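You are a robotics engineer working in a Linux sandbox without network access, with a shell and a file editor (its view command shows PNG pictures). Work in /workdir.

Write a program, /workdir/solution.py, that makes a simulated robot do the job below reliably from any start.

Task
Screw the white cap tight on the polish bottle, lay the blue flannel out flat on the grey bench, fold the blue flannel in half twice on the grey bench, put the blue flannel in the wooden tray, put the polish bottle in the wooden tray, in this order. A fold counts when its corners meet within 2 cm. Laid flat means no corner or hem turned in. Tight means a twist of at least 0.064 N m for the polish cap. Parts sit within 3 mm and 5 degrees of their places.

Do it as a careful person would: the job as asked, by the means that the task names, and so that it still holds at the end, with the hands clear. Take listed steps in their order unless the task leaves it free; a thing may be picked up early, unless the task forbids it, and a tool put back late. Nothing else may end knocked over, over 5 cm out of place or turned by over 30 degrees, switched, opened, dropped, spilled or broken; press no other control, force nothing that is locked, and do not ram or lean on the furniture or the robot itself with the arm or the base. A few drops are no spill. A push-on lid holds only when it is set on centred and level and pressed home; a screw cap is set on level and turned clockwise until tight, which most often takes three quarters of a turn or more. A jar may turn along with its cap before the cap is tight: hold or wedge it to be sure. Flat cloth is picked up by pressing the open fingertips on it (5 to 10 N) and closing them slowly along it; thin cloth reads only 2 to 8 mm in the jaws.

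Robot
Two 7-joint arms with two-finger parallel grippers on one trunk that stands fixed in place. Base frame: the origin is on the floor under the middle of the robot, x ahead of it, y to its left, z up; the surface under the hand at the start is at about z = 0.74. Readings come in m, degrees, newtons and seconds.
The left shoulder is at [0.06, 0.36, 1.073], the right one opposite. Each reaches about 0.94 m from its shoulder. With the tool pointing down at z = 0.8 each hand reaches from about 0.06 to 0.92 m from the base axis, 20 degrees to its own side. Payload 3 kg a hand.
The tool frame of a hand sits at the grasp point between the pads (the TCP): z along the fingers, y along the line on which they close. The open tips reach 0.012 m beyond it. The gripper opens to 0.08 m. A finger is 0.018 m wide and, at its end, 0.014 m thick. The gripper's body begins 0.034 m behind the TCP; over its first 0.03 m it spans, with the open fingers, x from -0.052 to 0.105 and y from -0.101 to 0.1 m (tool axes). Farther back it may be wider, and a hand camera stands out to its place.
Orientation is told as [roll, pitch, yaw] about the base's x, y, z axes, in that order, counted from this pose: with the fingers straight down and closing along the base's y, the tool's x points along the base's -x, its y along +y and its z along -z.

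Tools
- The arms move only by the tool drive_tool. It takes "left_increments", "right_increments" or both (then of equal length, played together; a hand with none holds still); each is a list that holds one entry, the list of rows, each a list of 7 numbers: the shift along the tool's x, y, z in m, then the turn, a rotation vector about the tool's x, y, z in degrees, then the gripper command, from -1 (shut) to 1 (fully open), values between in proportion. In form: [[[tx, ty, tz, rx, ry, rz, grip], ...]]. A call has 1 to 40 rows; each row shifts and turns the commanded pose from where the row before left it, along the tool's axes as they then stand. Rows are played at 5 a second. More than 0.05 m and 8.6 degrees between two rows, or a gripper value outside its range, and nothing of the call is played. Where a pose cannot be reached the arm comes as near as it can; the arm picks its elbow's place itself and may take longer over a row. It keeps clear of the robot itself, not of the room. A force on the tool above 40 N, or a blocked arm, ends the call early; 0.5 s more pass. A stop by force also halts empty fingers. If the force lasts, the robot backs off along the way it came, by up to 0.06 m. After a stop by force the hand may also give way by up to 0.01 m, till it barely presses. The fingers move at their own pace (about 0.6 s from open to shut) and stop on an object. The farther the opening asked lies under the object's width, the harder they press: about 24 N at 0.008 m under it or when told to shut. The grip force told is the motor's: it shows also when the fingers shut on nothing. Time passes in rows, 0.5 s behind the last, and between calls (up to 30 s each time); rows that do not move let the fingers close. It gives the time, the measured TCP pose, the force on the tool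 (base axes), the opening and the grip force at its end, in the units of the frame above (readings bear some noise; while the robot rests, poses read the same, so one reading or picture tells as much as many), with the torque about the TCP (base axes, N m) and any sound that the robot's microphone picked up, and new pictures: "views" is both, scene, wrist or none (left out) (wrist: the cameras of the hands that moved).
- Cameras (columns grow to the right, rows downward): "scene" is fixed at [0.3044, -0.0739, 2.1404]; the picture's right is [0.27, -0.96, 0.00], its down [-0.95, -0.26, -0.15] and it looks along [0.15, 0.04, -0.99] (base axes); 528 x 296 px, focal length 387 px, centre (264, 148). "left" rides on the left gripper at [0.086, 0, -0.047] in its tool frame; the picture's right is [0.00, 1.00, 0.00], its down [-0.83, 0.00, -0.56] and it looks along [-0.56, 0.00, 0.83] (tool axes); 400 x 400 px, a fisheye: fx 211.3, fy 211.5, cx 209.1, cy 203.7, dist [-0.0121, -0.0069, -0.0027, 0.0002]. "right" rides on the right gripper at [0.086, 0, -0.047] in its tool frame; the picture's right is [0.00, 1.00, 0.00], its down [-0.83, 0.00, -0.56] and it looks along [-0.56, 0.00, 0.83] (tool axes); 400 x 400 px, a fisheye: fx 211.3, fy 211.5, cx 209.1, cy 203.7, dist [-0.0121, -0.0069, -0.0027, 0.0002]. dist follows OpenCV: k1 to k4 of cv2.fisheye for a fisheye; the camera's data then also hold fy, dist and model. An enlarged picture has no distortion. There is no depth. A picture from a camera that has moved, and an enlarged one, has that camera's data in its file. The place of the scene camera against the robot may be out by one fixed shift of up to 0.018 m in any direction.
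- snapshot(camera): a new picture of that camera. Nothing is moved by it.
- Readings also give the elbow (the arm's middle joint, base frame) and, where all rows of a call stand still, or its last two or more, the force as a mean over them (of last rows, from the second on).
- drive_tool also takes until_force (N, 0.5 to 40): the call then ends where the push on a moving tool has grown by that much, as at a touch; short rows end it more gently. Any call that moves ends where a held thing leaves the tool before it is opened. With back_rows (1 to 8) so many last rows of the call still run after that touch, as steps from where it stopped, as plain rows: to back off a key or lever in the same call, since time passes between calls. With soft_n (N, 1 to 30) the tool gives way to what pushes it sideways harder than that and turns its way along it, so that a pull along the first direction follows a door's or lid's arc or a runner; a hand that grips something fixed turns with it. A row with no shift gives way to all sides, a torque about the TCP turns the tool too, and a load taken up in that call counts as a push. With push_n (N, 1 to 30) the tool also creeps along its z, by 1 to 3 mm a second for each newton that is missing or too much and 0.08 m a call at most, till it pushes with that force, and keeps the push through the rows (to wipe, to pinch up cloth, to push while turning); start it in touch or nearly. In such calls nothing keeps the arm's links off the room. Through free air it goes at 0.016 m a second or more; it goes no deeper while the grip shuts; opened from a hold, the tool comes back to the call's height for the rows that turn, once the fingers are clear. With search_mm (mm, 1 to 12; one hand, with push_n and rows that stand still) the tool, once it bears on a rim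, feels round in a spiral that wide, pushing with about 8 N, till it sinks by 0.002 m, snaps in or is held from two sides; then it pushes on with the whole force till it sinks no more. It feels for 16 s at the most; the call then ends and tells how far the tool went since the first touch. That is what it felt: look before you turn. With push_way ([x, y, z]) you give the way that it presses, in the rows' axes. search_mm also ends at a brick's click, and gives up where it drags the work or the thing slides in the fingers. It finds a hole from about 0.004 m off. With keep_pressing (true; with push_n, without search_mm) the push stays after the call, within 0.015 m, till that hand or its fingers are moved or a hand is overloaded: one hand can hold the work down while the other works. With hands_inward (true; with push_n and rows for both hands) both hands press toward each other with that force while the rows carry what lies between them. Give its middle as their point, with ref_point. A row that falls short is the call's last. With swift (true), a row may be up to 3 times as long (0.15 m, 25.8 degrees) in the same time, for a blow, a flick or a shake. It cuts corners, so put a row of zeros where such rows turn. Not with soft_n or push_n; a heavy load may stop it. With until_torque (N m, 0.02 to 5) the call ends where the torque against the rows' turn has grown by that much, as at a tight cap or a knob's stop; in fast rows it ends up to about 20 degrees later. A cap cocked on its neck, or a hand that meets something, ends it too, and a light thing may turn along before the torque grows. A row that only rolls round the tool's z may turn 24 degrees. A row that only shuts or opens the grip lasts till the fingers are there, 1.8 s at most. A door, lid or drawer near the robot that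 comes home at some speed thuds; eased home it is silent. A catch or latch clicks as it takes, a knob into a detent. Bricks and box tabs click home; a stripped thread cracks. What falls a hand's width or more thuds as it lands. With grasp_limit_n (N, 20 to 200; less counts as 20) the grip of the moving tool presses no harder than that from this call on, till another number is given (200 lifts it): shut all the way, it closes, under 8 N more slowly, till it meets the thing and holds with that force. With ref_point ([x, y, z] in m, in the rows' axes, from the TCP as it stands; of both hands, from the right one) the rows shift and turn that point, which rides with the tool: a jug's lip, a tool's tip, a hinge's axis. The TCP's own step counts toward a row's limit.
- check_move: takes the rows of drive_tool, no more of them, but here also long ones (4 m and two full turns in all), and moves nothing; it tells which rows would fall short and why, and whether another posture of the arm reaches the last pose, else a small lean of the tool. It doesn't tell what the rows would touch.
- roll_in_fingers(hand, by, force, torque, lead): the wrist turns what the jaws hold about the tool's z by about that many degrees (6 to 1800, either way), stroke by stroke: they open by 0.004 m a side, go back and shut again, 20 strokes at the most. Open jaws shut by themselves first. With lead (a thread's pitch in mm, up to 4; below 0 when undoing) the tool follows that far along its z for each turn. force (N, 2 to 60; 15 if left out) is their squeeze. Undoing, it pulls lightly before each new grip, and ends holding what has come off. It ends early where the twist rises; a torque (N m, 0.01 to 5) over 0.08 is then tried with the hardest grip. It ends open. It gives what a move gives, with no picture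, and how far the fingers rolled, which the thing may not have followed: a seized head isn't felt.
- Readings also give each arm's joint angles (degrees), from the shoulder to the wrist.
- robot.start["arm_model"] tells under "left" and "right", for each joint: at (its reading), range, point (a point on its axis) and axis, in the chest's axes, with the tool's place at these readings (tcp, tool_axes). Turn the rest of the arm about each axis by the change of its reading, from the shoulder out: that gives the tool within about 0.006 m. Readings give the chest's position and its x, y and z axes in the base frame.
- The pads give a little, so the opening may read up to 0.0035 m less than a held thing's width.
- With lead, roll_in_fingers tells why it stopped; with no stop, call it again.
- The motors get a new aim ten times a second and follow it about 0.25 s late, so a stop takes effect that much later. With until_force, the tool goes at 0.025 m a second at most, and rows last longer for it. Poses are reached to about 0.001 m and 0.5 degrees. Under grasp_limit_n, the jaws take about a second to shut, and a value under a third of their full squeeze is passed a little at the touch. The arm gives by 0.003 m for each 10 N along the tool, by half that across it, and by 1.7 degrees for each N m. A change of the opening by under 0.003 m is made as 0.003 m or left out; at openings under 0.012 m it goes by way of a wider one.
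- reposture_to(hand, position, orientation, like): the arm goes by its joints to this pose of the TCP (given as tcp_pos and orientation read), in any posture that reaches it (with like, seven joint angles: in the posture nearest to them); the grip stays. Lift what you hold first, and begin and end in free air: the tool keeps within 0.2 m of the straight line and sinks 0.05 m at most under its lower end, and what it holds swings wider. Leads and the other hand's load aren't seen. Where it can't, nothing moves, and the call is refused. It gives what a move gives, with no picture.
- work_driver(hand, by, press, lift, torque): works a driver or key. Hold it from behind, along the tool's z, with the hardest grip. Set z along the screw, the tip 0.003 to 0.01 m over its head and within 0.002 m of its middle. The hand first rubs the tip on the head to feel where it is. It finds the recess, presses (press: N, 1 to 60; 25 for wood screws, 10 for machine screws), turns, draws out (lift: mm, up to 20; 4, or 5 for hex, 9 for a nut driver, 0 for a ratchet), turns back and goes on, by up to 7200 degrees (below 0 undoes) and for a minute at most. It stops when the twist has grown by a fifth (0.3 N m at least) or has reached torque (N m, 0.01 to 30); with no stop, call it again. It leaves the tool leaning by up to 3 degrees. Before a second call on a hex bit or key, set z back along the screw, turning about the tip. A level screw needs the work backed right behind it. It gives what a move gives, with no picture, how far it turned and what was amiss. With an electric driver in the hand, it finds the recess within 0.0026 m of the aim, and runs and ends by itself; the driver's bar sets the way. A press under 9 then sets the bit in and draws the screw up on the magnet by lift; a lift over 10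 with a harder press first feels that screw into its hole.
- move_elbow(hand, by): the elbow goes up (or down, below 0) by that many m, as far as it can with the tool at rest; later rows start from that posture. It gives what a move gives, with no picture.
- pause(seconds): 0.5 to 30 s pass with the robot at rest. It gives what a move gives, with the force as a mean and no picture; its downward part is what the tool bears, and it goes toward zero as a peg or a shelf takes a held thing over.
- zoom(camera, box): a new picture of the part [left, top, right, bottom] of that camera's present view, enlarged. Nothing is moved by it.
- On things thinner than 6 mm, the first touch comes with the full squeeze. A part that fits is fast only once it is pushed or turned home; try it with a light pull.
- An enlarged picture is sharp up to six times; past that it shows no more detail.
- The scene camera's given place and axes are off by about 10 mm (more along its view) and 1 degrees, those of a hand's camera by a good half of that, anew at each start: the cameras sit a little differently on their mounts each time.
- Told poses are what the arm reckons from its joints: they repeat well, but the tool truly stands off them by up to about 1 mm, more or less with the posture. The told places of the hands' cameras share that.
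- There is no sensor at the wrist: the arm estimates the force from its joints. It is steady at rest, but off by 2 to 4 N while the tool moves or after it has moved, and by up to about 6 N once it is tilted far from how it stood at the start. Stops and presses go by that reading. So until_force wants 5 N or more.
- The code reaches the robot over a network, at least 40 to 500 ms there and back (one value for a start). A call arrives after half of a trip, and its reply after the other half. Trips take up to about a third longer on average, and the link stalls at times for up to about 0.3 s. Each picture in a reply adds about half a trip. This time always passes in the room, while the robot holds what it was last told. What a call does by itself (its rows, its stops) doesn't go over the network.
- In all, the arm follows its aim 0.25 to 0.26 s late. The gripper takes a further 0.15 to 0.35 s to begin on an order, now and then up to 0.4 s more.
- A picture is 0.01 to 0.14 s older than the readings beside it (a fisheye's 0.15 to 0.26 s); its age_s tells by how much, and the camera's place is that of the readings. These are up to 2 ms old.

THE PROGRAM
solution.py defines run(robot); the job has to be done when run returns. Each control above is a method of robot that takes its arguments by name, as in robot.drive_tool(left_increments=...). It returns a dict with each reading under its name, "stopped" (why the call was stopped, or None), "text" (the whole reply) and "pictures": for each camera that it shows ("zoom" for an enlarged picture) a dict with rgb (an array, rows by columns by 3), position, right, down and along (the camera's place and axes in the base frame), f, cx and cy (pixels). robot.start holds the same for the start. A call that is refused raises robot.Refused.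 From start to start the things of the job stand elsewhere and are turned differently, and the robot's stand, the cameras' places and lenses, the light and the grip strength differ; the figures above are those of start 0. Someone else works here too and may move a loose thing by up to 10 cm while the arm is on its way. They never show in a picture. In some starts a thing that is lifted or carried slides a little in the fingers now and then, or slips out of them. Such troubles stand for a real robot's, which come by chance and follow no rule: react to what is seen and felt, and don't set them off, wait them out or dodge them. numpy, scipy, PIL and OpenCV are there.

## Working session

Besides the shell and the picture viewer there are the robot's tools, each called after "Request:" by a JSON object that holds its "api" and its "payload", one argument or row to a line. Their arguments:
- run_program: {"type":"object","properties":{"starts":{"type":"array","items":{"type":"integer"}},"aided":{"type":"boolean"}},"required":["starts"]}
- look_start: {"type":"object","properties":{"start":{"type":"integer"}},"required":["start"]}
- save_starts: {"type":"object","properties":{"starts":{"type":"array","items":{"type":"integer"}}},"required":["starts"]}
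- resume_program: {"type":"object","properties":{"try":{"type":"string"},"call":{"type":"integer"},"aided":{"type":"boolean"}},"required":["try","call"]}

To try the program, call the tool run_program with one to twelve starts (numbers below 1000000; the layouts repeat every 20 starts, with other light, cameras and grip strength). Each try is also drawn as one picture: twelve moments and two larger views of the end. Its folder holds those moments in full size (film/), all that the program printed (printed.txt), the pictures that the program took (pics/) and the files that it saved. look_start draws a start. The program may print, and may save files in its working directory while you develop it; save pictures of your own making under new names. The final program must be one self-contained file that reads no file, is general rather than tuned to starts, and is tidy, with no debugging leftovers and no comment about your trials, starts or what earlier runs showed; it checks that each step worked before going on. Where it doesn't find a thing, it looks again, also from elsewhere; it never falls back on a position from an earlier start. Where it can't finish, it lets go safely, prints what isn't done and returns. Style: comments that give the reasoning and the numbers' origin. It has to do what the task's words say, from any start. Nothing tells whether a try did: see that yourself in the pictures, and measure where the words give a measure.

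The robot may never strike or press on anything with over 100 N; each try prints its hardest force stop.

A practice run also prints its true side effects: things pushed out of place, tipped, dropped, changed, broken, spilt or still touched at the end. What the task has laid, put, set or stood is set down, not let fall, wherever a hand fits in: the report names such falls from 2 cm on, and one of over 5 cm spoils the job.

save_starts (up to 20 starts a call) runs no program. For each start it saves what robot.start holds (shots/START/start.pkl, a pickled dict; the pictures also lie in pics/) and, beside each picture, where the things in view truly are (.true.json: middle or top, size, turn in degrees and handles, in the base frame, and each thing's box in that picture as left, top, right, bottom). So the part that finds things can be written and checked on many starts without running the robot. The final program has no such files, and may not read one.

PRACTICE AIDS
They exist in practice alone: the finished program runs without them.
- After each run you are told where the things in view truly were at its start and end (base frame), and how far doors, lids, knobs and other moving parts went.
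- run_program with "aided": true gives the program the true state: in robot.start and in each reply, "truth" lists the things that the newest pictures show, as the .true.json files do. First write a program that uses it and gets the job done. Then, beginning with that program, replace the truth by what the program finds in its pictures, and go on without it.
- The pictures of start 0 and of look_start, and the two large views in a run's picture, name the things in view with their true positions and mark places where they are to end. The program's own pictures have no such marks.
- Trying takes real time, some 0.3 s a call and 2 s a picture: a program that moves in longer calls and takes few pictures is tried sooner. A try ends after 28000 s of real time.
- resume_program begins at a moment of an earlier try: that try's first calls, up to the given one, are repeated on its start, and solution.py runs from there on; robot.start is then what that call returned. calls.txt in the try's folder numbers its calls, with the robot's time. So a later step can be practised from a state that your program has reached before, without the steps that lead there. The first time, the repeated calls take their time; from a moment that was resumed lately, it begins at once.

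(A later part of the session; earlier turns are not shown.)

Request:
{"api": "run_program", "payload": {
  "starts": [980,981,982,983,984,985,986,987,988,989,990,991],
  "aided": true
}}

```text
start 980: the program ran to its end; ended at 505 s after 206 calls; force stops 0; side effects: none; picture: runs/076_start980/film.png
truly, at the start (base frame, m): polish bottle middle [0.394, -0.174, 0.792], turned -141.0 degrees; polish cap middle [0.394, -0.019, 0.748], turned 93.0 degrees; blue flannel middle [0.525, -0.335, 0.76], its own corners [[0.427, -0.298, 0.741], [0.526, -0.342, 0.741], [0.657, -0.385, 0.745], [0.472, -0.205, 0.742]], 30% lying open; grey bench top [0.745, 0.118, 0.74], turned -90.0 degrees; care tray top [0.637, -0.014, 0.745], turned -102.0 degrees; wooden tray middle [0.637, -0.014, 0.752], turned -102.0 degrees; black power plug middle [0.513, 0.188, 0.745], turned -170.0 degrees; white power plug middle [0.463, 0.181, 0.745], turned -168.0 degrees
truly, at the end (base frame, m): polish bottle middle [0.402, 0.105, 0.792], turned -118.0 degrees; polish cap middle [0.402, 0.105, 0.84], turned -74.0 degrees; blue flannel middle [0.538, -0.312, 0.748], its own corners [[0.588, -0.205, 0.742], [0.501, -0.267, 0.748], [0.512, -0.25, 0.746], [0.668, -0.239, 0.741]], 30% lying open; grey bench top [0.745, 0.118, 0.74], turned -90.0 degrees; care tray top [0.637, -0.014, 0.745], turned -102.0 degrees; wooden tray middle [0.637, -0.014, 0.752], turned -102.0 degrees; white power plug middle [0.463, 0.181, 0.745], turned -168.0 degrees; black power plug middle [0.513, 0.188, 0.745], turned -170.0 degrees

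start 981: the program ran to its end; ended at 462 s after 182 calls; force stops 0; side effects: none; picture: runs/076_start981/film.png
truly, at the start (base frame, m): polish bottle middle [0.41, 0.143, 0.792], turned 175.0 degrees; polish cap middle [0.323, -0.166, 0.748], turned -79.0 degrees; blue flannel middle [0.58, -0.366, 0.763], its own corners [[0.465, -0.386, 0.742], [0.584, -0.436, 0.741], [0.711, -0.37, 0.742], [0.541, -0.248, 0.742]], 26% lying open; grey bench top [0.745, 0.118, 0.74], turned -90.0 degrees; care tray top [0.617, 0.022, 0.745], turned -88.0 degrees; black power plug middle [0.513, 0.188, 0.745], turned -170.0 degrees; white power plug middle [0.463, 0.181, 0.745], turned -168.0 degrees; wooden tray middle [0.617, 0.022, 0.752], turned -88.0 degrees; white power lead middle [0.463, 0.29, 0.742]; black power lead middle [0.513, 0.34, 0.742]; orange patch plug middle [0.413, 0.222, 0.746], turned -160.0 degrees; orange patch lead middle [0.413, 0.325, 0.743]; white power plug middle [0.463, 0.399, 0.745], turned -167.0 degrees; pedalboard middle [0.656, 0.485, 0.78], turned -90.0 degrees; wiring chart middle [0.884, 0.485, 0.948], turned -90.0 degrees; blue patch plug middle [0.363, 0.305, 0.746], turned -162.0 degrees
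truly, at the end (base frame, m): polish bottle middle [0.728, 0.078, 0.797], turned -147.0 degrees; polish cap middle [0.728, 0.078, 0.845], turned 171.0 degrees; blue flannel middle [0.583, 0.01, 0.749], its own corners [[0.679, -0.071, 0.748], [0.673, -0.068, 0.758], [0.681, -0.04, 0.762], [0.672, -0.068, 0.746]], 26% lying open; grey bench top [0.745, 0.118, 0.74], turned -90.0 degrees; care tray top [0.617, 0.022, 0.745], turned -88.0 degrees; wooden tray middle [0.617, 0.022, 0.752], turned -88.0 degrees; red wire reel middle [1.065, -0.015, 0.765], turned -90.0 degrees; black power plug middle [0.513, 0.188, 0.745], turned -170.0 degrees; white power plug middle [0.463, 0.181, 0.745], turned -168.0 degrees; tailpiece middle [0.675, -0.765, 0.747], turned -94.0 degrees; yellow wire reel middle [1.095, -0.115, 0.765], turned -90.0 degrees; saddle bridge middle [0.675, -0.83, 0.746], turned -85.0 degrees; wiring chart middle [0.884, 0.485, 0.948], turned -90.0 degrees; black power lead middle [0.513, 0.34, 0.742]; white power lead middle [0.463, 0.29, 0.742]

start 982: the program ran to its end; ended at 966 s after 357 calls; force stops 0; side effects: none; picture: runs/076_start982/film.png
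truly, at the start (base frame, m): polish bottle middle [0.516, -0.016, 0.792], turned 176.0 degrees; polish cap middle [0.501, 0.063, 0.748], turned 168.0 degrees; blue flannel middle [0.626, -0.328, 0.762], its own corners [[0.529, -0.381, 0.741], [0.64, -0.357, 0.741], [0.775, -0.292, 0.741], [0.554, -0.227, 0.741]], 30% lying open; grey bench top [0.795, 0.168, 0.74], turned -90.0 degrees; care tray top [0.748, 0.082, 0.745], turned -91.0 degrees; black power plug middle [0.563, 0.238, 0.745], turned -170.0 degrees; white power plug middle [0.513, 0.231, 0.745], turned -168.0 degrees; orange patch plug middle [0.463, 0.272, 0.746], turned -160.0 degrees; white power lead middle [0.513, 0.34, 0.742]; black power lead middle [0.563, 0.39, 0.742]; orange patch lead middle [0.463, 0.375, 0.743]; blue patch plug middle [0.413, 0.355, 0.746], turned -162.0 degrees; wooden tray middle [0.748, 0.082, 0.752], turned -91.0 degrees; white power plug middle [0.513, 0.449, 0.745], turned -167.0 degrees; orange patch plug middle [0.463, 0.478, 0.746], turned -160.0 degrees; pedalboard middle [0.706, 0.535, 0.78], turned -90.0 degrees
truly, at the end (base frame, m): polish bottle middle [0.474, 0.172, 0.792], turned -159.0 degrees; polish cap middle [0.474, 0.172, 0.84], turned -15.0 degrees; blue flannel middle [0.531, -0.171, 0.742], its own corners [[0.689, -0.08, 0.752], [0.376, -0.08, 0.744], [0.369, -0.084, 0.741], [0.68, -0.082, 0.741]], 51% lying open; grey bench top [0.795, 0.168, 0.74], turned -90.0 degrees; care tray top [0.748, 0.082, 0.745], turned -91.0 degrees; blue patch plug middle [0.413, 0.715, 0.746], turned -162.0 degrees; orange patch plug middle [0.463, 0.592, 0.746], turned -160.0 degrees; blue patch lead middle [0.413, 0.535, 0.743]; orange patch lead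 middle [0.463, 0.695, 0.743]; black power lead middle [0.513, 0.68, 0.742]; black power plug middle [0.513, 0.528, 0.745], turned -170.0 degrees; orange patch plug middle [0.463, 0.478, 0.746], turned -160.0 degrees; orange patch plug middle [0.463, 0.798, 0.746], turned -160.0 degrees; white power plug middle [0.563, 0.621, 0.745], turned -168.0 degrees; black power plug middle [0.563, 0.542, 0.745], turned -170.0 degrees; white power plug middle [0.513, 0.449, 0.745], turned -167.0 degrees

start 983: the program ran to its end; ended at 622 s after 223 calls; force stops 0; side effects: none; picture: runs/076_start983/film.png
truly, at the start (base frame, m): polish bottle middle [0.44, 0.303, 0.792], turned -131.0 degrees; polish cap middle [0.459, -0.03, 0.748], turned -88.0 degrees; blue flannel middle [0.628, -0.258, 0.763], its own corners [[0.536, -0.249, 0.741], [0.633, -0.282, 0.741], [0.773, -0.258, 0.741], [0.571, -0.129, 0.742]], 29% lying open; grey bench top [0.845, 0.218, 0.74], turned -90.0 degrees; care tray top [0.712, 0.104, 0.745], turned -87.0 degrees; white power plug middle [0.563, 0.281, 0.745], turned -168.0 degrees; black power plug middle [0.613, 0.288, 0.745], turned -170.0 degrees; orange patch plug middle [0.513, 0.322, 0.746], turned -160.0 degrees; white power lead middle [0.563, 0.39, 0.742]; blue patch plug middle [0.463, 0.405, 0.746], turned -162.0 degrees; orange patch lead middle [0.513, 0.425, 0.743]; black power lead middle [0.613, 0.44, 0.742]; wooden tray middle [0.712, 0.104, 0.752], turned -87.0 degrees; white power plug middle [0.563, 0.499, 0.745], turned -167.0 degrees
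truly, at the end (base frame, m): polish bottle middle [0.827, 0.16, 0.797], turned -107.0 degrees; polish cap middle [0.827, 0.16, 0.845], turned 158.0 degrees; blue flannel middle [0.686, 0.084, 0.75], its own corners [[0.786, 0.011, 0.747], [0.779, 0.016, 0.763], [0.79, 0.041, 0.756], [0.782, 0.014, 0.746]], 26% lying open; grey bench top [0.845, 0.218, 0.74], turned -90.0 degrees; care tray top [0.712, 0.104, 0.745], turned -87.0 degrees; wooden tray middle [0.712, 0.104, 0.752], turned -87.0 degrees; black power plug middle [0.613, 0.288, 0.745], turned -170.0 degrees; white power plug middle [0.563, 0.281, 0.745], turned -168.0 degrees; red wire reel middle [1.165, 0.085, 0.765], turned -90.0 degrees; white power lead middle [0.563, 0.39, 0.742]; black power lead middle [0.613, 0.44, 0.742]; orange patch plug middle [0.513, 0.322, 0.746], turned -160.0 degrees; yellow wire reel middle [1.195, -0.015, 0.765], turned -90.0 degrees

start 984: the program ran to its end; ended at 477 s after 184 calls; force stops 0; side effects: none; picture: runs/076_start984/film.png
truly, at the start (base frame, m): polish bottle middle [0.369, -0.093, 0.792], turned 57.0 degrees; polish cap middle [0.367, -0.018, 0.748], turned -88.0 degrees; blue flannel middle [0.528, -0.339, 0.76], its own corners [[0.443, -0.304, 0.741], [0.52, -0.339, 0.741], [0.641, -0.416, 0.741], [0.529, -0.196, 0.742]], 27% lying open; grey bench top [0.745, 0.118, 0.74], turned -90.0 degrees; care tray top [0.617, -0.018, 0.745], turned -87.0 degrees; black power plug middle [0.513, 0.188, 0.745], turned -170.0 degrees; white power plug middle [0.463, 0.181, 0.745], turned -168.0 degrees; wooden tray middle [0.617, -0.018, 0.752], turned -87.0 degrees; orange patch plug middle [0.413, 0.222, 0.746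], turned -160.0 degrees; white power lead middle [0.463, 0.29, 0.742]; black power lead middle [0.513, 0.34, 0.742]; orange patch lead middle [0.413, 0.325, 0.743]; blue patch plug middle [0.363, 0.305, 0.746], turned -162.0 degrees; white power plug middle [0.463, 0.399, 0.745], turned -167.0 degrees; pedalboard middle [0.656, 0.485, 0.78], turned -90.0 degrees; orange patch plug middle [0.413, 0.428, 0.746], turned -160.0 degrees
truly, at the end (base frame, m): polish bottle middle [0.723, 0.039, 0.797], turned 79.0 degrees; polish cap middle [0.723, 0.039, 0.845], turned 110.0 degrees; blue flannel middle [0.578, -0.033, 0.749], its own corners [[0.672, -0.116, 0.748], [0.664, -0.109, 0.763], [0.672, -0.095, 0.756], [0.67, -0.113, 0.746]], 26% lying open; grey bench top [0.745, 0.118, 0.74], turned -90.0 degrees; care tray top [0.617, -0.018, 0.745], turned -87.0 degrees; wooden tray middle [0.617, -0.018, 0.752], turned -87.0 degrees; red wire reel middle [1.065, -0.015, 0.765], turned -90.0 degrees; yellow wire reel middle [1.095, -0.115, 0.765], turned -90.0 degrees; tailpiece middle [0.675, -0.765, 0.747], turned -94.0 degrees; saddle bridge middle [0.675, -0.83, 0.746], turned -85.0 degrees

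start 985: the program ran to its end; ended at 562 s after 199 calls; force stops 0; side effects: none; picture: runs/076_start985/film.png
truly, at the start (base frame, m): polish bottle middle [0.4, 0.237, 0.792], turned 36.0 degrees; polish cap middle [0.41, 0.013, 0.748], turned 6.0 degrees; blue flannel middle [0.506, -0.22, 0.761], its own corners [[0.414, -0.228, 0.741], [0.495, -0.26, 0.741], [0.653, -0.213, 0.742], [0.443, -0.087, 0.741]], 26% lying open; grey bench top [0.695, 0.268, 0.74], turned -90.0 degrees; care tray top [0.633, 0.154, 0.745], turned -90.0 degrees; white power plug middle [0.413, 0.331, 0.745], turned -168.0 degrees; black power plug middle [0.463, 0.338, 0.745], turned -170.0 degrees; orange patch plug middle [0.363, 0.372, 0.746], turned -160.0 degrees; white power lead middle [0.413, 0.44, 0.742]; orange patch lead middle [0.363, 0.475, 0.743]; blue patch plug middle [0.313, 0.455, 0.746], turned -162.0 degrees; black power lead middle [0.463, 0.49, 0.742]; white power plug middle [0.413, 0.549, 0.745], turned -167.0 degrees
truly, at the end (base frame, m): polish bottle middle [0.406, 0.259, 0.792], turned 57.0 degrees; polish cap middle [0.406, 0.259, 0.84], turned -152.0 degrees; blue flannel middle [0.474, -0.104, 0.752], its own corners [[0.588, -0.081, 0.747], [0.568, -0.083, 0.763], [0.567, -0.069, 0.751], [0.58, -0.074, 0.741]], 17% lying open; grey bench top [0.695, 0.268, 0.74], turned -90.0 degrees; care tray top [0.633, 0.154, 0.745], turned -90.0 degrees; wooden tray middle [0.633, 0.154, 0.752], turned -90.0 degrees

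start 986: the program ran to its end; ended at 1043 s after 454 calls; force stops 0; side effects: none; picture: runs/076_start986/film.png
truly, at the start (base frame, m): polish bottle middle [0.388, -0.249, 0.792], turned -69.0 degrees; polish cap middle [0.295, 0.136, 0.748], turned -64.0 degrees; blue flannel middle [0.446, -0.411, 0.761], its own corners [[0.353, -0.383, 0.741], [0.434, -0.452, 0.741], [0.58, -0.476, 0.741], [0.445, -0.323, 0.742]], 27% lying open; grey bench top [0.695, 0.068, 0.74], turned -90.0 degrees; care tray top [0.506, -0.062, 0.745], turned -84.0 degrees; white power plug middle [0.413, 0.131, 0.745], turned -168.0 degrees; black power plug middle [0.463, 0.138, 0.745], turned -170.0 degrees; orange patch plug middle [0.363, 0.172, 0.746], turned -160.0 degrees; wooden tray middle [0.506, -0.062, 0.752], turned -84.0 degrees; white power lead middle [0.413, 0.24, 0.742]; blue patch plug middle [0.313, 0.255, 0.746], turned -162.0 degrees; orange patch lead middle [0.363, 0.275, 0.743]; black power lead middle [0.463, 0.29, 0.742]
truly, at the end (base frame, m): polish bottle middle [0.298, 0.009, 0.792], turned -16.0 degrees; polish cap middle [0.298, 0.009, 0.84], turned 124.0 degrees; blue flannel middle [0.506, -0.362, 0.742], its own corners [[0.304, -0.212, 0.747], [0.317, -0.515, 0.741], [0.702, -0.51, 0.741], [0.679, -0.215, 0.752]], 99% lying open; grey bench top [0.695, 0.068, 0.74], turned -90.0 degrees; care tray top [0.507, -0.061, 0.745], turned -84.0 degrees; blue patch plug middle [0.313, 0.615, 0.746], turned -162.0 degrees; orange patch lead middle [0.363, 0.595, 0.743]; orange patch plug middle [0.363, 0.698, 0.746], turned -160.0 degrees; black power lead middle [0.413, 0.58, 0.742]; white power lead middle [0.463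, 0.63, 0.742]; orange patch plug middle [0.363, 0.492, 0.746], turned -160.0 degrees; black power plug middle [0.413, 0.732, 0.745], turned -170.0 degrees; white power plug middle [0.463, 0.521, 0.745], turned -168.0 degrees; white power plug middle [0.463, 0.739, 0.745], turned -167.0 degrees; wooden tray middle [0.507, -0.061, 0.752], turned -84.0 degrees; blue patch lead middle [0.313, 0.435, 0.743]

start 987: the program ran to its end; ended at 647 s after 252 calls; force stops 0; side effects: none; picture: runs/076_start987/film.png
truly, at the start (base frame, m): polish bottle middle [0.481, -0.01, 0.792], turned -101.0 degrees; polish cap middle [0.36, 0.113, 0.748], turned 0.0 degrees; blue flannel middle [0.601, -0.403, 0.761], its own corners [[0.482, -0.393, 0.741], [0.585, -0.449, 0.741], [0.736, -0.438, 0.741], [0.574, -0.265, 0.741]], 28% lying open; grey bench top [0.745, 0.118, 0.74], turned -90.0 degrees; care tray top [0.717, 0.012, 0.745], turned -79.0 degrees; black power plug middle [0.513, 0.188, 0.745], turned -170.0 degrees; white power plug middle [0.463, 0.181, 0.745], turned -168.0 degrees; white power lead middle [0.463, 0.29, 0.742]; orange patch plug middle [0.413, 0.222, 0.746], turned -160.0 degrees; black power lead middle [0.513, 0.34, 0.742]; orange patch lead middle [0.413, 0.325, 0.743]; blue patch plug middle [0.363, 0.305, 0.746], turned -162.0 degrees; white power plug middle [0.463, 0.399, 0.745], turned -167.0 degrees; wooden tray middle [0.717, 0.012, 0.752], turned -79.0 degrees; orange patch plug middle [0.413, 0.428, 0.746], turned -160.0 degrees; pedalboard middle [0.656, 0.485, 0.78], turned -90.0 degrees
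truly, at the end (base frame, m): polish bottle middle [0.426, 0.071, 0.792], turned -58.0 degrees; polish cap middle [0.426, 0.071, 0.84], turned -155.0 degrees; blue flannel middle [0.537, -0.275, 0.758], its own corners [[0.595, -0.157, 0.745], [0.647, -0.248, 0.753], [0.626, -0.212, 0.75], [0.538, -0.344, 0.741]], 15% lying open; grey bench top [0.745, 0.118, 0.74], turned -90.0 degrees; care tray top [0.717, 0.012, 0.745], turned -79.0 degrees; blue patch plug middle [0.363, 0.665, 0.746], turned -162.0 degrees; orange patch lead middle [0.413, 0.645, 0.743]; orange patch plug middle [0.413, 0.542, 0.746], turned -160.0 degrees; black power lead middle [0.463, 0.63, 0.742]; orange patch plug middle [0.413, 0.748, 0.746], turned -160.0 degrees; blue patch lead middle [0.363, 0.485, 0.743]; white power plug middle [0.513, 0.571, 0.745], turned -168.0 degrees; white power lead middle [0.513, 0.68, 0.742]; black power plug middle [0.463, 0.478, 0.745], turned -170.0 degrees; black power plug middle [0.463, 0.782, 0.745], turned -170.0 degrees; black power plug middle [0.513, 0.492, 0.745], turned -170.0 degrees

start 988: the program ran to its end; ended at 528 s after 196 calls; force stops 0; side effects: none; picture: runs/076_start988/film.png
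truly, at the start (base frame, m): polish bottle middle [0.403, 0.234, 0.792], turned 45.0 degrees; polish cap middle [0.438, 0.05, 0.748], turned -119.0 degrees; blue flannel middle [0.472, -0.076, 0.764], its own corners [[0.365, -0.058, 0.741], [0.463, -0.117, 0.745], [0.582, -0.109, 0.741], [0.419, 0.05, 0.759]], 26% lying open; grey bench top [0.695, 0.368, 0.74], turned -90.0 degrees; care tray top [0.619, 0.265, 0.745], turned -88.0 degrees; white power plug middle [0.413, 0.431, 0.745], turned -168.0 degrees; black power plug middle [0.463, 0.438, 0.745], turned -170.0 degrees; orange patch plug middle [0.363, 0.472, 0.746], turned -160.0 degrees; wooden tray middle [0.619, 0.265, 0.752], turned -88.0 degrees; white power lead middle [0.413, 0.54, 0.742]; orange patch lead middle [0.363, 0.575, 0.743]; black power lead middle [0.463, 0.59, 0.742]; blue patch plug middle [0.313, 0.555, 0.746], turned -162.0 degrees; string stock case middle [1.025, -0.125, 0.8], turned -96.0 degrees; white power plug middle [0.413, 0.649, 0.745], turned -167.0 degrees; orange patch plug middle [0.363, 0.678, 0.746], turned -160.0 degrees
truly, at the end (base frame, m): polish bottle middle [0.723, 0.316, 0.797], turned 108.0 degrees; polish cap middle [0.723, 0.316, 0.845], turned 138.0 degrees; blue flannel middle [0.572, 0.252, 0.749], its own corners [[0.664, 0.166, 0.749], [0.658, 0.169, 0.756], [0.665, 0.2, 0.759], [0.663, 0.167, 0.746]], 27% lying open; grey bench top [0.695, 0.368, 0.74], turned -90.0 degrees; care tray top [0.619, 0.265, 0.745], turned -88.0 degrees; wooden tray middle [0.619, 0.265, 0.752], turned -88.0 degrees; red wire reel middle [1.015, 0.235, 0.765], turned -90.0 degrees; yellow wire reel middle [1.045, 0.135, 0.765], turned -90.0 degrees; saddle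 bridge middle [0.625, -0.58, 0.746], turned -85.0 degrees; tailpiece middle [0.625, -0.515, 0.747], turned -94.0 degrees; wiring chart middle [0.834, 0.735, 0.948], turned -90.0 degrees

start 989: the program ran to its end; ended at 548 s after 209 calls; force stops 1, the hardest at 40 N; side effects: none; picture: runs/076_start989/film.png
truly, at the start (base frame, m): polish bottle middle [0.487, 0.132, 0.792], turned -23.0 degrees; polish cap middle [0.476, 0.044, 0.748], turned -137.0 degrees; blue flannel middle [0.569, -0.316, 0.759], its own corners [[0.478, -0.305, 0.741], [0.571, -0.332, 0.741], [0.723, -0.343, 0.741], [0.52, -0.197, 0.744]], 30% lying open; grey bench top [0.795, 0.168, 0.74], turned -90.0 degrees; care tray top [0.721, 0.029, 0.745], turned -92.0 degrees; black power plug middle [0.563, 0.238, 0.745], turned -170.0 degrees; white power plug middle [0.513, 0.231, 0.745], turned -168.0 degrees; orange patch plug middle [0.463, 0.272, 0.746], turned -160.0 degrees; white power lead middle [0.513, 0.34, 0.742]; wooden tray middle [0.721, 0.029, 0.752], turned -92.0 degrees; black power lead middle [0.563, 0.39, 0.742]; orange patch lead middle [0.463, 0.375, 0.743]; blue patch plug middle [0.413, 0.355, 0.746], turned -162.0 degrees; white power plug middle [0.513, 0.449, 0.745], turned -167.0 degrees; orange patch plug middle [0.463, 0.478, 0.746], turned -160.0 degrees
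truly, at the end (base frame, m): polish bottle middle [0.831, 0.077, 0.797], turned 12.0 degrees; polish cap middle [0.831, 0.077, 0.845], turned 88.0 degrees; blue flannel middle [0.678, 0.017, 0.749], its own corners [[0.762, -0.075, 0.748], [0.761, -0.067, 0.761], [0.778, -0.029, 0.765], [0.758, -0.073, 0.746]], 27% lying open; grey bench top [0.795, 0.168, 0.74], turned -90.0 degrees; care tray top [0.721, 0.029, 0.745], turned -92.0 degrees; wooden tray middle [0.721, 0.029, 0.752], turned -92.0 degrees; red wire reel middle [1.115, 0.035, 0.765], turned -90.0 degrees; yellow wire reel middle [1.145, -0.065, 0.765], turned -90.0 degrees; tailpiece middle [0.725, -0.715, 0.747], turned -94.0 degrees; white power lead middle [0.513, 0.34, 0.742]; black power lead middle [0.563, 0.39, 0.742]; orange patch plug middle [0.463, 0.272, 0.746], turned -160.0 degrees; saddle bridge middle [0.725, -0.78, 0.746], turned -85.0 degrees

start 990: the program ran to its end; ended at 478 s after 191 calls; force stops 0; side effects: none; picture: runs/076_start990/film.png
truly, at the start (base frame, m): polish bottle middle [0.317, 0.033, 0.792], turned -2.0 degrees; polish cap middle [0.322, -0.068, 0.748], turned -65.0 degrees; blue flannel middle [0.526, -0.468, 0.763], its own corners [[0.434, -0.427, 0.75], [0.52, -0.465, 0.741], [0.678, -0.508, 0.741], [0.493, -0.341, 0.741]], 29% lying open; grey bench top [0.695, 0.068, 0.74], turned -90.0 degrees; care tray top [0.544, -0.04, 0.745], turned -93.0 degrees; black power plug middle [0.463, 0.138, 0.745], turned -170.0 degrees; wooden tray middle [0.544, -0.04, 0.752], turned -93.0 degrees; white power plug middle [0.413, 0.131, 0.745], turned -168.0 degrees; white power lead middle [0.413, 0.24, 0.742]; orange patch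 plug middle [0.363, 0.172, 0.746], turned -160.0 degrees; black power lead middle [0.463, 0.29, 0.742]; orange patch lead middle [0.363, 0.275, 0.743]; white power plug middle [0.413, 0.349, 0.745], turned -167.0 degrees; blue patch plug middle [0.313, 0.255, 0.746], turned -162.0 degrees; pedalboard middle [0.606, 0.435, 0.78], turned -90.0 degrees
truly, at the end (base frame, m): polish bottle middle [0.652, 0.005, 0.797], turned 149.0 degrees; polish cap middle [0.652, 0.005, 0.845], turned -97.0 degrees; blue flannel middle [0.501, -0.049, 0.749], its own corners [[0.582, -0.143, 0.755], [0.57, -0.138, 0.755], [0.584, -0.11, 0.755], [0.578, -0.139, 0.746]], 27% lying open; grey bench top [0.695, 0.068, 0.74], turned -90.0 degrees; care tray top [0.544, -0.04, 0.745], turned -93.0 degrees; wooden tray middle [0.544, -0.04, 0.752], turned -93.0 degrees; red wire reel middle [1.015, -0.065, 0.765], turned -90.0 degrees; black power plug middle [0.463, 0.138, 0.745], turned -170.0 degrees; tailpiece middle [0.625, -0.815, 0.747], turned -94.0 degrees; yellow wire reel middle [1.045, -0.165, 0.765], turned -90.0 degrees; white power plug middle [0.413, 0.131, 0.745], turned -168.0 degrees; saddle bridge middle [0.625, -0.88, 0.746], turned -85.0 degrees

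start 991: the program ran to its end; ended at 1118 s after 499 calls; force stops 0; side effects: none; picture: runs/076_start991/film.png
truly, at the start (base frame, m): polish bottle middle [0.545, -0.062, 0.792], turned 104.0 degrees; polish cap middle [0.501, 0.181, 0.748], turned 133.0 degrees; blue flannel middle [0.634, -0.283, 0.763], its own corners [[0.533, -0.323, 0.741], [0.627, -0.351, 0.742], [0.698, -0.315, 0.786], [0.608, -0.183, 0.741]], 24% lying open; grey bench top [0.845, 0.218, 0.74], turned -90.0 degrees; care tray top [0.766, 0.106, 0.745], turned -79.0 degrees; black power plug middle [0.613, 0.288, 0.745], turned -170.0 degrees; white power plug middle [0.563, 0.281, 0.745], turned -168.0 degrees; orange patch plug middle [0.513, 0.322, 0.746], turned -160.0 degrees; white power lead middle [0.563, 0.39, 0.742]; wooden tray middle [0.766, 0.106, 0.752], turned -79.0 degrees; black power lead middle [0.613, 0.44, 0.742]; orange patch lead middle [0.513, 0.425, 0.743]; blue patch plug middle [0.463, 0.405, 0.746], turned -162.0 degrees
truly, at the end (base frame, m): polish bottle middle [0.5, 0.16, 0.792], turned 127.0 degrees; polish cap middle [0.5, 0.16, 0.84], turned -23.0 degrees; blue flannel middle [0.637, -0.214, 0.752], its own corners [[0.46, -0.214, 0.749], [0.587, -0.07, 0.743], [0.721, -0.373, 0.745], [0.591, -0.245, 0.775]], 28% lying open; grey bench top [0.845, 0.218, 0.74], turned -90.0 degrees; care tray top [0.766, 0.106, 0.745], turned -79.0 degrees; blue patch lead middle [0.463, 0.585, 0.743]; orange patch plug middle [0.513, 0.642, 0.746], turned -160.0 degrees; wooden tray middle [0.766, 0.106, 0.752], turned -79.0 degrees; blue patch plug middle [0.463, 0.405, 0.746], turned -162.0 degrees; black power lead middle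 [0.563, 0.73, 0.742]; orange patch lead middle [0.513, 0.425, 0.743]; white power lead middle [0.563, 0.39, 0.742]; black power lead middle [0.613, 0.44, 0.742]; orange patch plug middle [0.513, 0.322, 0.746], turned -160.0 degrees; white power plug middle [0.563, 0.281, 0.745], turned -168.0 degrees; black power plug middle [0.613, 0.288, 0.745], turned -170.0 degrees
```

```bash
cd /workdir; python3 dev/st.py '076*' 'look|fold_once|fold_again|tray' 'trouble|lean|outside' | cut -c1-120
```

```text
== 076_start980
  # trouble stopped in row 9 (left hand): the held thing left the tool; the commanded pose is now the measured one
 look    0.3 top61 z1,1,5,2 0-3 (-45,-93) 1-2 (-131,43) w80.0
 look    1.0 top7 z1,1,7,2 sides 313 391 304 390 w34.1
 look    1.0 top7 z1,1,7,2 sides 313 392 306 393 w80.0
 fold_once 0.51 top7 z2,5,1,1 0-3 (-1,4) 1-2 (1,2) w29.8
  # lean {'right': 14, 'left': 0}
  145 carry:1022 t385+2.5(17) l[0.409, -0.23, 0.834][0, 0, -88] w4.2 F[2 (row 8: the arm would meet the other arm; short
  # trouble a pose was out of reach
 fold_again 0.33 top22 z2,14,14,1 (4,2) (-45,-43) (-61,-40) at (627,-192) MAX 78 w39.7
  # trouble a fold of the flannel has not come out even
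 look    0.33 top22 z2,14,14,1 (4,2) (-45,-43) (-61,-40) at (627,-192) MAX 78 w39.7
 look    0.3 top37 z1,8,7,1 (-92,5) (-148,-70) (-146,-56) at (630,-191) MAX 163 w33.9
  198 stroke:765 t496+3.0(17) l[0.52, -0.237, 0.758][0, 0, -56] w8.8 F[0 (row 10: the arm would meet the robot's body; s
  199 pinch:776 t497+1.0(5) l[0.52, -0.237, 0.761][0, 0, -56] w7.4 F[1,  (row 1: the arm would meet the other arm; short
  202 park:206 t499+1.7(4) l[0.52, -0.237, 0.761][0, 0, -56] w7.4 F[1, 1 (row 1: the arm would meet the other arm; short
  # trouble a pose was out of reach
  203 let_go:831 t501+2.7(11) l[0.52, -0.237, 0.768][0, 0, -56] w39.7 F[ (row 4: the arm would meet the other arm; short
  204 park:206 t502+1.0(4) l[0.52, -0.235, 0.782][0, 0, -56] w39.7 F[1,  (row 1: the arm would meet the other arm; short
  FAILED a pose was out of reach
  205 run:1636 t504+1.5(2) l[0.52, -0.236, 0.783][0, 0, -56] w79.7 F[1,  (row 1: the arm would meet the other arm; short
== 076_start981
 look    0.26 top81 z2,1,2,2 (-76,-138) (43,-188) (170,-122) at (541,-248) MAX 246 w80.1
 look    0.39 top55 z1,14,1,17 0-3 (20,-203) 1-2 (-122,-160) w33.9
 look    0.99 top9 z2,1,7,9 sides 311 391 299 386 w34.3
 fold_once 0.52 top11 z2,4,1,1 0-3 (-8,8) 1-2 (1,5) w30.4
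  # lean {'right': 21, 'left': 0}
 fold_again 0.27 top16 z4,10,13,1 (8,7) (5,1) (-1,2) at (631,-141) MAX 13 w80.1
 tray    0.26 top26 z8,18,22,6 (7,-3) (1,0) (9,28) at (672,-68) MAX 34 w79.4
  # outside -0.021979934790475025 [0.199, 0.164, 0.004] [0.001, 0.002, 0.002, 0.004]
  # trouble stopped in row 5 (left hand): the held thing left the tool; the commanded pose is now the measured one
== 076_start982
  # trouble the cap is not where it was
 look    0.3 top70 z1,1,1,1 0-3 (-25,-154) 1-2 (-135,-65) w80.1
 look    0.42 top62 z1,2,1,7 0-3 (49,-229) 1-2 (-123,-126) w33.9
 look    0.98 top14 z5,1,6,8 sides 314 390 295 377 w33.6
 look    1.0 top9 z6,1,7,9 sides 316 389 305 391 w0.0
 fold_once 0.52 top16 z16,5,1,1 0-3 (-1,6) 1-2 (0,5) w30.4
  # lean {'right': 14, 'left': 0}
  170 fold_again:1120 t442+5.5(7) l[0.386, -0.101, 0.848][3, 0, -89] w43 (row 19: the arm would meet the other arm; shor
  # trouble a pose was out of reach
 fold_again 0.51 top17 z17,5,1,1 0-3 (5,2) 1-2 (6,1) w39.9
  # lean {'right': 14, 'left': 0}
  177 fold_again:1120 t462+5.2(8) l[0.386, -0.102, 0.845][3, 0, -89] w43 (row 19: the arm would meet the other arm; shor
  # trouble a pose was out of reach
 fold_again 0.51 top17 z17,5,1,1 0-3 (5,2) 1-2 (6,1) w39.9
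  # lean {'right': 14, 'left': 0}
  184 fold_again:1120 t481+5.2(8) l[0.386, -0.103, 0.843][3, 0, -89] w43 (row 19: the arm would meet the other arm; shor
  # trouble a pose was out of reach
 fold_again 0.51 top17 z17,5,1,1 0-3 (5,2) 1-2 (6,1) w39.9
  # trouble a fold of the flannel has not come out even
 look    0.51 top17 z17,5,1,1 0-3 (5,2) 1-2 (6,1) w39.9
 look    1.0 top10 z7,1,5,10 sides 304 388 307 390 w34.7
 look    1.0 top10 z7,1,5,10 sides 308 392 308 387 w0.0
 fold_once 0.51 top13 z1,1,10,13 0-3 (-3,-7) 1-2 (-2,-3) w29.7
  # lean {'right': 14, 'left': 0}
  253 fold_again:1120 t671+6.0(9) l[0.391, -0.1, 0.843][3, 0, -90] w43.7 (row 19: the arm would meet the other arm; shor
  # trouble a pose was out of reach
 fold_again 0.52 top14 z1,1,10,14 0-3 (-8,1) 1-2 (-3,2) w39.9
  # lean {'right': 14, 'left': 0}
  260 fold_again:1120 t690+5.0(8) l[0.389, -0.099, 0.845][3, 0, -90] w43 (row 19: the arm would meet the other arm; shor
  # trouble a pose was out of reach
 fold_again 0.52 top14 z1,1,10,14 0-3 (-8,1) 1-2 (-3,2) w39.9
  # lean {'right': 14, 'left': 0}
  268 gather:1030 t716+3.0(5) l[0.392, -0.103, 0.828][3, 0, -90] w43.7 F (row 1: the arm would meet the other arm; short
  # trouble a pose was out of reach
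 fold_again 0.52 top14 z1,1,10,14 0-3 (-8,1) 1-2 (-3,2) w39.9
  # trouble a fold of the flannel has not come out even
 look    0.52 top14 z1,1,10,14 0-3 (-8,1) 1-2 (-3,2) w39.9
  289 stroke:765 t761+3.2(18) l[0.408, -0.106, 0.755][0, 0, -135] w2.4 F (row 9: joint 1, 2 at its end (1 is at the shou
 look    0.99 top11 z2,1,7,5 sides 309 393 299 381 w33.9
 look    1.0 top10 z2,1,7,10 sides 312 388 303 388 w0.0
 fold_once 0.52 top11 z11,5,1,1 0-3 (-1,8) 1-2 (-3,7) w29.7
  # lean {'right': 14, 'left': 0}
  337 fold_again:1120 t914+5.4(9) l[0.387, -0.098, 0.846][3, 0, -90] w44 (row 19: the arm would meet the other arm; shor
  # trouble a pose was out of reach
 fold_again 0.51 top12 z12,4,1,1 0-3 (9,2) 1-2 (7,4) w39.9
  # lean {'right': 14, 'left': 0}
  344 fold_again:1120 t932+4.9(9) l[0.389, -0.1, 0.845][3, 0, -90] w44.4 (row 19: the arm would meet the other arm; shor
  # trouble a pose was out of reach
 fold_again 0.51 top12 z12,4,1,1 0-3 (9,2) 1-2 (7,4) w39.9
  # lean {'right': 14, 'left': 0}
  351 fold_again:1120 t952+5.6(10) l[0.388, -0.1, 0.845][3, 0, -90] w44. (row 19: the arm would meet the other arm; shor
  # trouble a pose was out of reach
 fold_again 0.51 top12 z12,4,1,1 0-3 (9,2) 1-2 (7,4) w39.9
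  # trouble a fold of the flannel has not come out even
  FAILED the flannel's folds do not come out even
== 076_start983
  # trouble the cap is not where it was
 look    0.29 top75 z1,1,1,2 (-35,-120) (62,-153) (202,-129) at (571,-129) MAX 239 w79.9
 look    0.98 top10 z1,1,7,1 sides 313 394 300 383 w34.0
 look    0.99 top11 z1,1,7,1 sides 313 393 300 385 w79.7
 look    1.0 top7 z1,1,7,3 sides 314 390 308 394 w0.0
 fold_once 0.51 top6 z2,6,1,1 0-3 (-3,8) 1-2 (0,5) w29.9
  # lean {'right': 14, 'left': 0}
  145 fold_again:1120 t377+5.2(6) l[0.432, -0.076, 0.854][3, 0, -89] w44 (row 18: the arm would meet the other arm; shor
  # trouble a pose was out of reach
 fold_again 0.51 top6 z2,6,1,1 0-3 (7,4) 1-2 (5,1) w40.0
  # lean {'right': 14, 'left': 0}
  153 gather:1030 t401+3.2(3) l[0.435, -0.088, 0.83][3, 0, -89] w44.5 F[ (row 1: the arm would meet the other arm; short
  # trouble a pose was out of reach
 fold_again 0.51 top6 z2,6,1,1 0-3 (7,4) 1-2 (5,1) w40.0
  # lean {'right': 21, 'left': 0}
 fold_again 0.27 top16 z3,12,13,1 (8,1) (3,-3) (-4,1) at (769,-81) MAX 15 w79.6
  # trouble stopped in row 1 (right hand): the held thing left the tool; the commanded pose is now the measured one
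 tray    0.26 top19 z3,12,13,1 (3,-7) (-3,-3) (-2,5) at (788,-202) MAX 16 w40.0
  # outside 0.19896226483653712 [0.196, 0.157, 0.002] [0.001, 0.003, 0.001, 0.002]
 tray    0.26 top25 z8,23,16,6 (4,-3) (-3,2) (8,27) at (782,14) MAX 31 w79.7
  # outside -0.01203209328581957 [0.202, 0.164, 0.002] [0.002, 0.003, 0.006, 0.007]
  # trouble the bottle is not where it was
  # trouble the bottle is not where it was
== 076_start984
 look    0.27 top67 z1,1,1,2 (-86,-108) (-9,-143) (112,-220) at (529,-196) MAX 246 w79.9
 look    1.0 top7 z1,1,6,2 sides 312 394 309 393 w33.7
 look    1.0 top7 z1,1,5,2 sides 312 393 309 395 w79.9
 fold_once 0.52 top6 z2,5,1,1 0-3 (-1,5) 1-2 (0,6) w30.0
  # lean {'right': 14, 'left': 0}
 fold_again 0.26 top16 z3,13,12,1 (5,2) (1,-6) (-3,-5) at (620,-147) MAX 13 w79.9
 tray    0.26 top26 z8,23,16,6 (2,-3) (-6,4) (2,18) at (670,-113) MAX 22 w24.4
  # outside -0.013983750525843885 [0.199, 0.162, 0.002] [0.001, 0.003, 0.001, 0.004]
== 076_start985
  # trouble the cap is not where it was
  # trouble the bottle is not where it was
 look    0.26 top79 z1,1,2,1 (-29,-141) (52,-173) (210,-126) at (443,-87) MAX 244 w39.9
 look    0.98 top11 z2,1,1,1 sides 313 391 293 393 w33.9
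 look    0.99 top7 z2,1,1,1 sides 314 392 300 395 w79.8
 fold_once 0.52 top8 z5,3,1,1 0-3 (-2,12) 1-2 (3,9) w30.0
  # lean {'right': 21, 'left': 0}
 fold_again 0.26 top23 z6,23,18,1 (11,2) (1,-15) (-7,-1) at (629,5) MAX 26 w79.8
  188 draw_in:1239 t532+3.2(18) r[0.587, 0.066, 0.812][0, 0, 0] w1.8 F[- (row 11: joint 1, 2 at its end (1 is at the sho
  # trouble a pose was out of reach
 tray    0.17 top56 z7,23,11,1 (8,-7) (-12,-9) (-13,5) at (580,-74) MAX 26 w79.5
  # outside 0.24192033130442353 [0.198, 0.098, 0.001] [0.007, 0.002, 0.0, 0.002]
  195 slide:1077 t556+5.4(6) r[0.464, -0.2, 0.899][0, 0, 106] w79.8 F[0, (row 15: the arm would meet the other arm; shor
  # trouble a pose was out of reach
  196 let_go:820 t558+2.4(3) r[0.463, -0.201, 0.899][0, 0, 106] w39.9 F[ (row 1: the arm would meet the other arm; short
  197 park:206 t559+1.2(1) r[0.463, -0.203, 0.9][0, 0, 106] w39.9 F[-1,  (row 1: the arm would meet the other arm; short
  FAILED a pose was out of reach
  199 run:1636 t562+1.7(2) r[0.463, -0.203, 0.9][0, 0, 106] w79.8 F[0, 0 (row 1: the arm would meet the other arm; short
== 076_start986
  # trouble the bottle is not where it was
 look    0.27 top71 z1,1,1,2 (-92,-60) (-11,-129) (135,-153) at (445,-323) MAX 245 w40.0
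  # trouble the flannel is not in both hands
 look    0.24 top65 z2,1,3,49 (-78,-33) (-141,36) (35,5) at (427,-330) MAX 178 w0.0
 look    0.54 top27 z3,1,5,1 0-3 (-114,256) 1-2 (40,367) w33.5
 look    0.4 top47 z47,12,1,7 0-3 (184,284) 1-2 (-25,371) w34.3
 look    0.41 top36 z6,12,3,6 0-3 (209,309) 1-2 (-73,342) w33.7
 look    0.46 top34 z1,34,1,11 0-3 (-222,273) 1-2 (242,255) w33.8
 look    0.4 top46 z1,7,1,11 0-3 (-218,281) 1-2 (162,228) w33.6
 look    0.45 top38 z1,12,1,8 0-3 (-218,234) 1-2 (206,254) w34.3
 look    0.46 top34 z1,14,2,8 0-3 (-287,135) 1-2 (96,299) w33.8
 look    0.72 top33 z7,1,1,22 sides 279 333 236 309 w34.4
  317 hang_and_lay:880 t747+1.9(12) r[0.625, -0.278, 0.799][-22, 15, -11 (row 5: joint 2, 7 at its end (1 is at the shou
  # trouble a pose was out of reach
 look    0.73 top40 z8,1,1,22 sides 273 334 236 296 w40.4
 look    0.69 top34 z2,1,1,22 0-3 (270,-108) 1-2 (315,-104) w33.7
 look    0.71 top30 z7,8,1,22 sides 258 335 233 291 w34.2
 look    0.67 top31 z18,7,5,22 0-3 (218,-187) 1-2 (307,-122) w34.2
 look    0.76 top35 z12,2,5,22 sides 280 332 220 313 w33.6
 look    0.92 top19 z7,1,1,12 sides 302 360 282 368 w33.6
  FAILED the flannel is not laid flat
== 076_start987
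 look    0.28 top66 z1,1,1,1 0-3 (-92,-128) 1-2 (-151,-11) w70.5
 look    0.54 top62 z2,1,1,2 0-3 (-18,-226) 1-2 (-158,-226) w33.5
 look    0.97 top22 z1,1,22,1 sides 313 367 302 390 w34.0
 look    0.97 top13 z1,1,11,1 sides 312 378 307 387 w0.0
 fold_once 0.53 top8 z6,3,1,1 0-3 (-2,10) 1-2 (3,7) w30.0
  # lean {'right': 21, 'left': 0}
 fold_again 0.28 top15 z5,6,15,1 (7,4) (5,-8) (0,-3) at (639,-158) MAX 14 w79.8
  # trouble stopped in row 1 (right hand): the held thing left the tool; the commanded pose is now the measured one
 tray    0.26 top17 z5,7,15,1 (5,-6) (-7,-7) (-4,2) at (825,-271) MAX 15 w40.0
  # outside 0.1844765603871174 [0.197, 0.157, 0.003] [0.0, 0.006, 0.0, 0.001]
  203 draw_in:1239 t509+4.4(28) r[0.692, -0.002, 0.811][0, 0, 11] w2.0 F (row 19: joint 1, 2 at its end (1 is at the sho
  # trouble a pose was out of reach
 tray    0.19 top36 z1,1,1,6 (8,0) (-2,-2) (-1,-34) at (636,-172) MAX 35 w40.0
  # outside 0.20669733053640876 [0.188, 0.13, 0.013] [0.0, 0.045, 0.001, 0.073]
  223 draw_in:1239 t568+5.7(32) r[0.672, 0.015, 0.808][0, 0, 10] w2.0 F[ (row 24: joint 1, 2 at its end (1 is at the sho
  # trouble a pose was out of reach
 tray    0.31 top45 z1,3,1,17 (204,-8) (214,68) (202,26) at (578,-240) MAX 224 w40.0
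  # outside 0.20146678489695163 [0.244, 0.16, 0.03] [0.009, 0.058, 0.003, 0.049]
  243 draw_in:1239 t623+4.8(28) r[0.67, 0.016, 0.809][0, 0, 11] w4.0 F[0 (row 21: joint 1, 2 at its end (1 is at the sho
  # trouble a pose was out of reach
 tray    0.15 top61 z5,13,10,1 (57,187) (109,96) (88,132) at (538,-344) MAX 195 w40.0
  # outside 0.20060999095069026 [0.19, 0.084, 0.006] [0.032, 0.001, 0.002, 0.001]
  FAILED the flannel does not lie in the tray
== 076_start988
 look    0.31 top53 z1,1,1,1 0-3 (-35,-109) 1-2 (-172,-81) w70.1
 look    1.0 top8 z1,1,8,1 sides 316 392 309 394 w33.6
 fold_once 0.5 top10 z6,5,1,1 0-3 (-2,4) 1-2 (-1,5) w30.4
  # lean {'right': 21, 'left': 0}
 fold_again 0.27 top16 z3,10,12,1 (4,2) (3,-3) (-4,-4) at (624,128) MAX 13 w80.0
 tray    0.27 top27 z9,16,19,6 (1,-1) (-5,2) (2,33) at (663,167) MAX 35 w23.9
  # outside -0.007879521338443107 [0.198, 0.169, 0.002] [0.001, 0.004, 0.0, 0.009]
== 076_start989
  # trouble stopped in row 10 (left hand): the force on the tool passed its limit at 40 N (the readings are from after t
 look    0.3 top70 z1,1,1,4 0-3 (-42,-108) 1-2 (-152,11) w80.0
 look    0.99 top10 z1,1,7,3 sides 312 392 303 386 w33.5
 look    0.99 top11 z1,1,7,3 sides 312 391 305 387 w80.0
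 fold_once 0.5 top6 z2,4,1,1 0-3 (-1,8) 1-2 (0,6) w30.0
  # lean {'right': 18, 'left': 0}
  153 gather:1030 t380+2.8(3) l[0.391, -0.158, 0.83][3, 0, -89] w44.1 F[ (row 1: the arm would meet the other arm; short
  # trouble a pose was out of reach
 fold_again 0.5 top5 z2,4,1,1 0-3 (8,2) 1-2 (6,1) w39.8
  # lean {'right': 21, 'left': 0}
 fold_again 0.26 top20 z3,16,20,1 (6,2) (-1,2) (-5,2) at (710,-138) MAX 20 w80.0
 tray    0.27 top25 z8,21,25,6 (4,-2) (3,6) (20,44) at (758,-73) MAX 51 w80.0
  # outside -0.010082980627775517 [0.202, 0.167, 0.008] [0.001, 0.002, 0.007, 0.011]
== 076_start990
 look    0.29 top77 z10,1,1,1 0-3 (-59,-86) 1-2 (-158,43) w79.9
 look    0.45 top60 z1,1,1,1 0-3 (48,-184) 1-2 (-160,-97) w34.3
 look    0.99 top10 z5,1,8,1 sides 313 393 299 388 w34.0
 fold_once 0.51 top8 z8,5,1,1 0-3 (-2,10) 1-2 (-1,4) w30.0
  # lean {'right': 14, 'left': 0}
 fold_again 0.27 top22 z7,9,15,1 (8,2) (3,-10) (-4,6) at (711,-232) MAX 18 w79.9
  # trouble stopped in row 1 (right hand): the held thing left the tool; the commanded pose is now the measured one
 tray    0.26 top22 z7,8,14,1 (5,-7) (-8,-6) (4,6) at (581,-349) MAX 18 w40.0
  # outside 0.19945678102937509 [0.2, 0.157, 0.002] [0.001, 0.001, 0.001, 0.004]
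  # trouble stopped in row 1 (right hand): the held thing left the tool; the commanded pose is now the measured one
 tray    0.26 top22 z8,9,15,1 (5,-7) (-8,-5) (4,6) at (581,-348) MAX 17 w40.0
  # outside 0.1980490847742537 [0.2, 0.157, 0.002] [0.001, 0.001, 0.0, 0.003]
 tray    0.27 top28 z15,15,15,6 (4,-4) (-8,1) (6,29) at (578,-139) MAX 33 w24.3
  # outside -0.007934021306174405 [0.2, 0.17, 0.002] [0.002, 0.002, 0.0, 0.006]
== 076_start991
  # trouble the cap is not where it was
 look    0.24 top64 z1,2,46,1 (-75,-140) (19,-168) (90,-132) at (608,-183) MAX 171 w80.0
 look    0.47 top46 z7,7,1,1 0-3 (86,-301) 1-2 (9,-271) w34.0
 look    0.67 top24 z2,2,7,3 0-3 (-17,-264) 1-2 (-3,-352) w33.6
 look    0.58 top34 z1,15,1,2 0-3 (-11,-315) 1-2 (30,-322) w33.8
  187 pinch:773 t420+1.5(1) r[0.78, -0.128, 0.829][1, 0, -141] w33.8 F[0 (row 2: joint 3, 7 at its end (1 is at the shou
  # trouble a pose was out of reach
 look    0.58 top34 z1,15,1,2 0-3 (-11,-315) 1-2 (30,-322) w39.8
 look    0.56 top35 z16,1,9,4 0-3 (-86,-175) 1-2 (63,-282) w34.0
  # trouble the flannel is not in both hands
 look    0.21 top72 z1,3,1,33 (-103,-1) (-195,5) (-15,-40) at (652,-203) MAX 197 w0.0
 look    0.31 top41 z1,10,1,32 0-3 (-72,292) 1-2 (-177,216) w34.5
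 look    0.33 top42 z1,1,1,32 0-3 (-86,265) 1-2 (-233,245) w34.0
 look    0.32 top48 z2,1,1,33 0-3 (-27,88) 1-2 (76,308) w34.3
 look    0.33 top47 z1,1,4,32 0-3 (-76,53) 1-2 (-163,308) w34.0
 look    0.34 top47 z5,7,1,33 0-3 (-44,126) 1-2 (1,376) w34.0
 look    0.34 top46 z2,9,1,33 0-3 (-76,125) 1-2 (-130,356) w33.8
 look    0.35 top38 z6,11,5,27 0-3 (-84,168) 1-2 (-51,388) w34.0
 look    0.49 top36 z16,9,5,35 0-3 (174,305) 1-2 (-210,265) w33.6
 look    0.29 top39 z1,1,2,35 0-3 (-129,85) 1-2 (-35,352) w34.5
  FAILED the flannel is not laid flat
```

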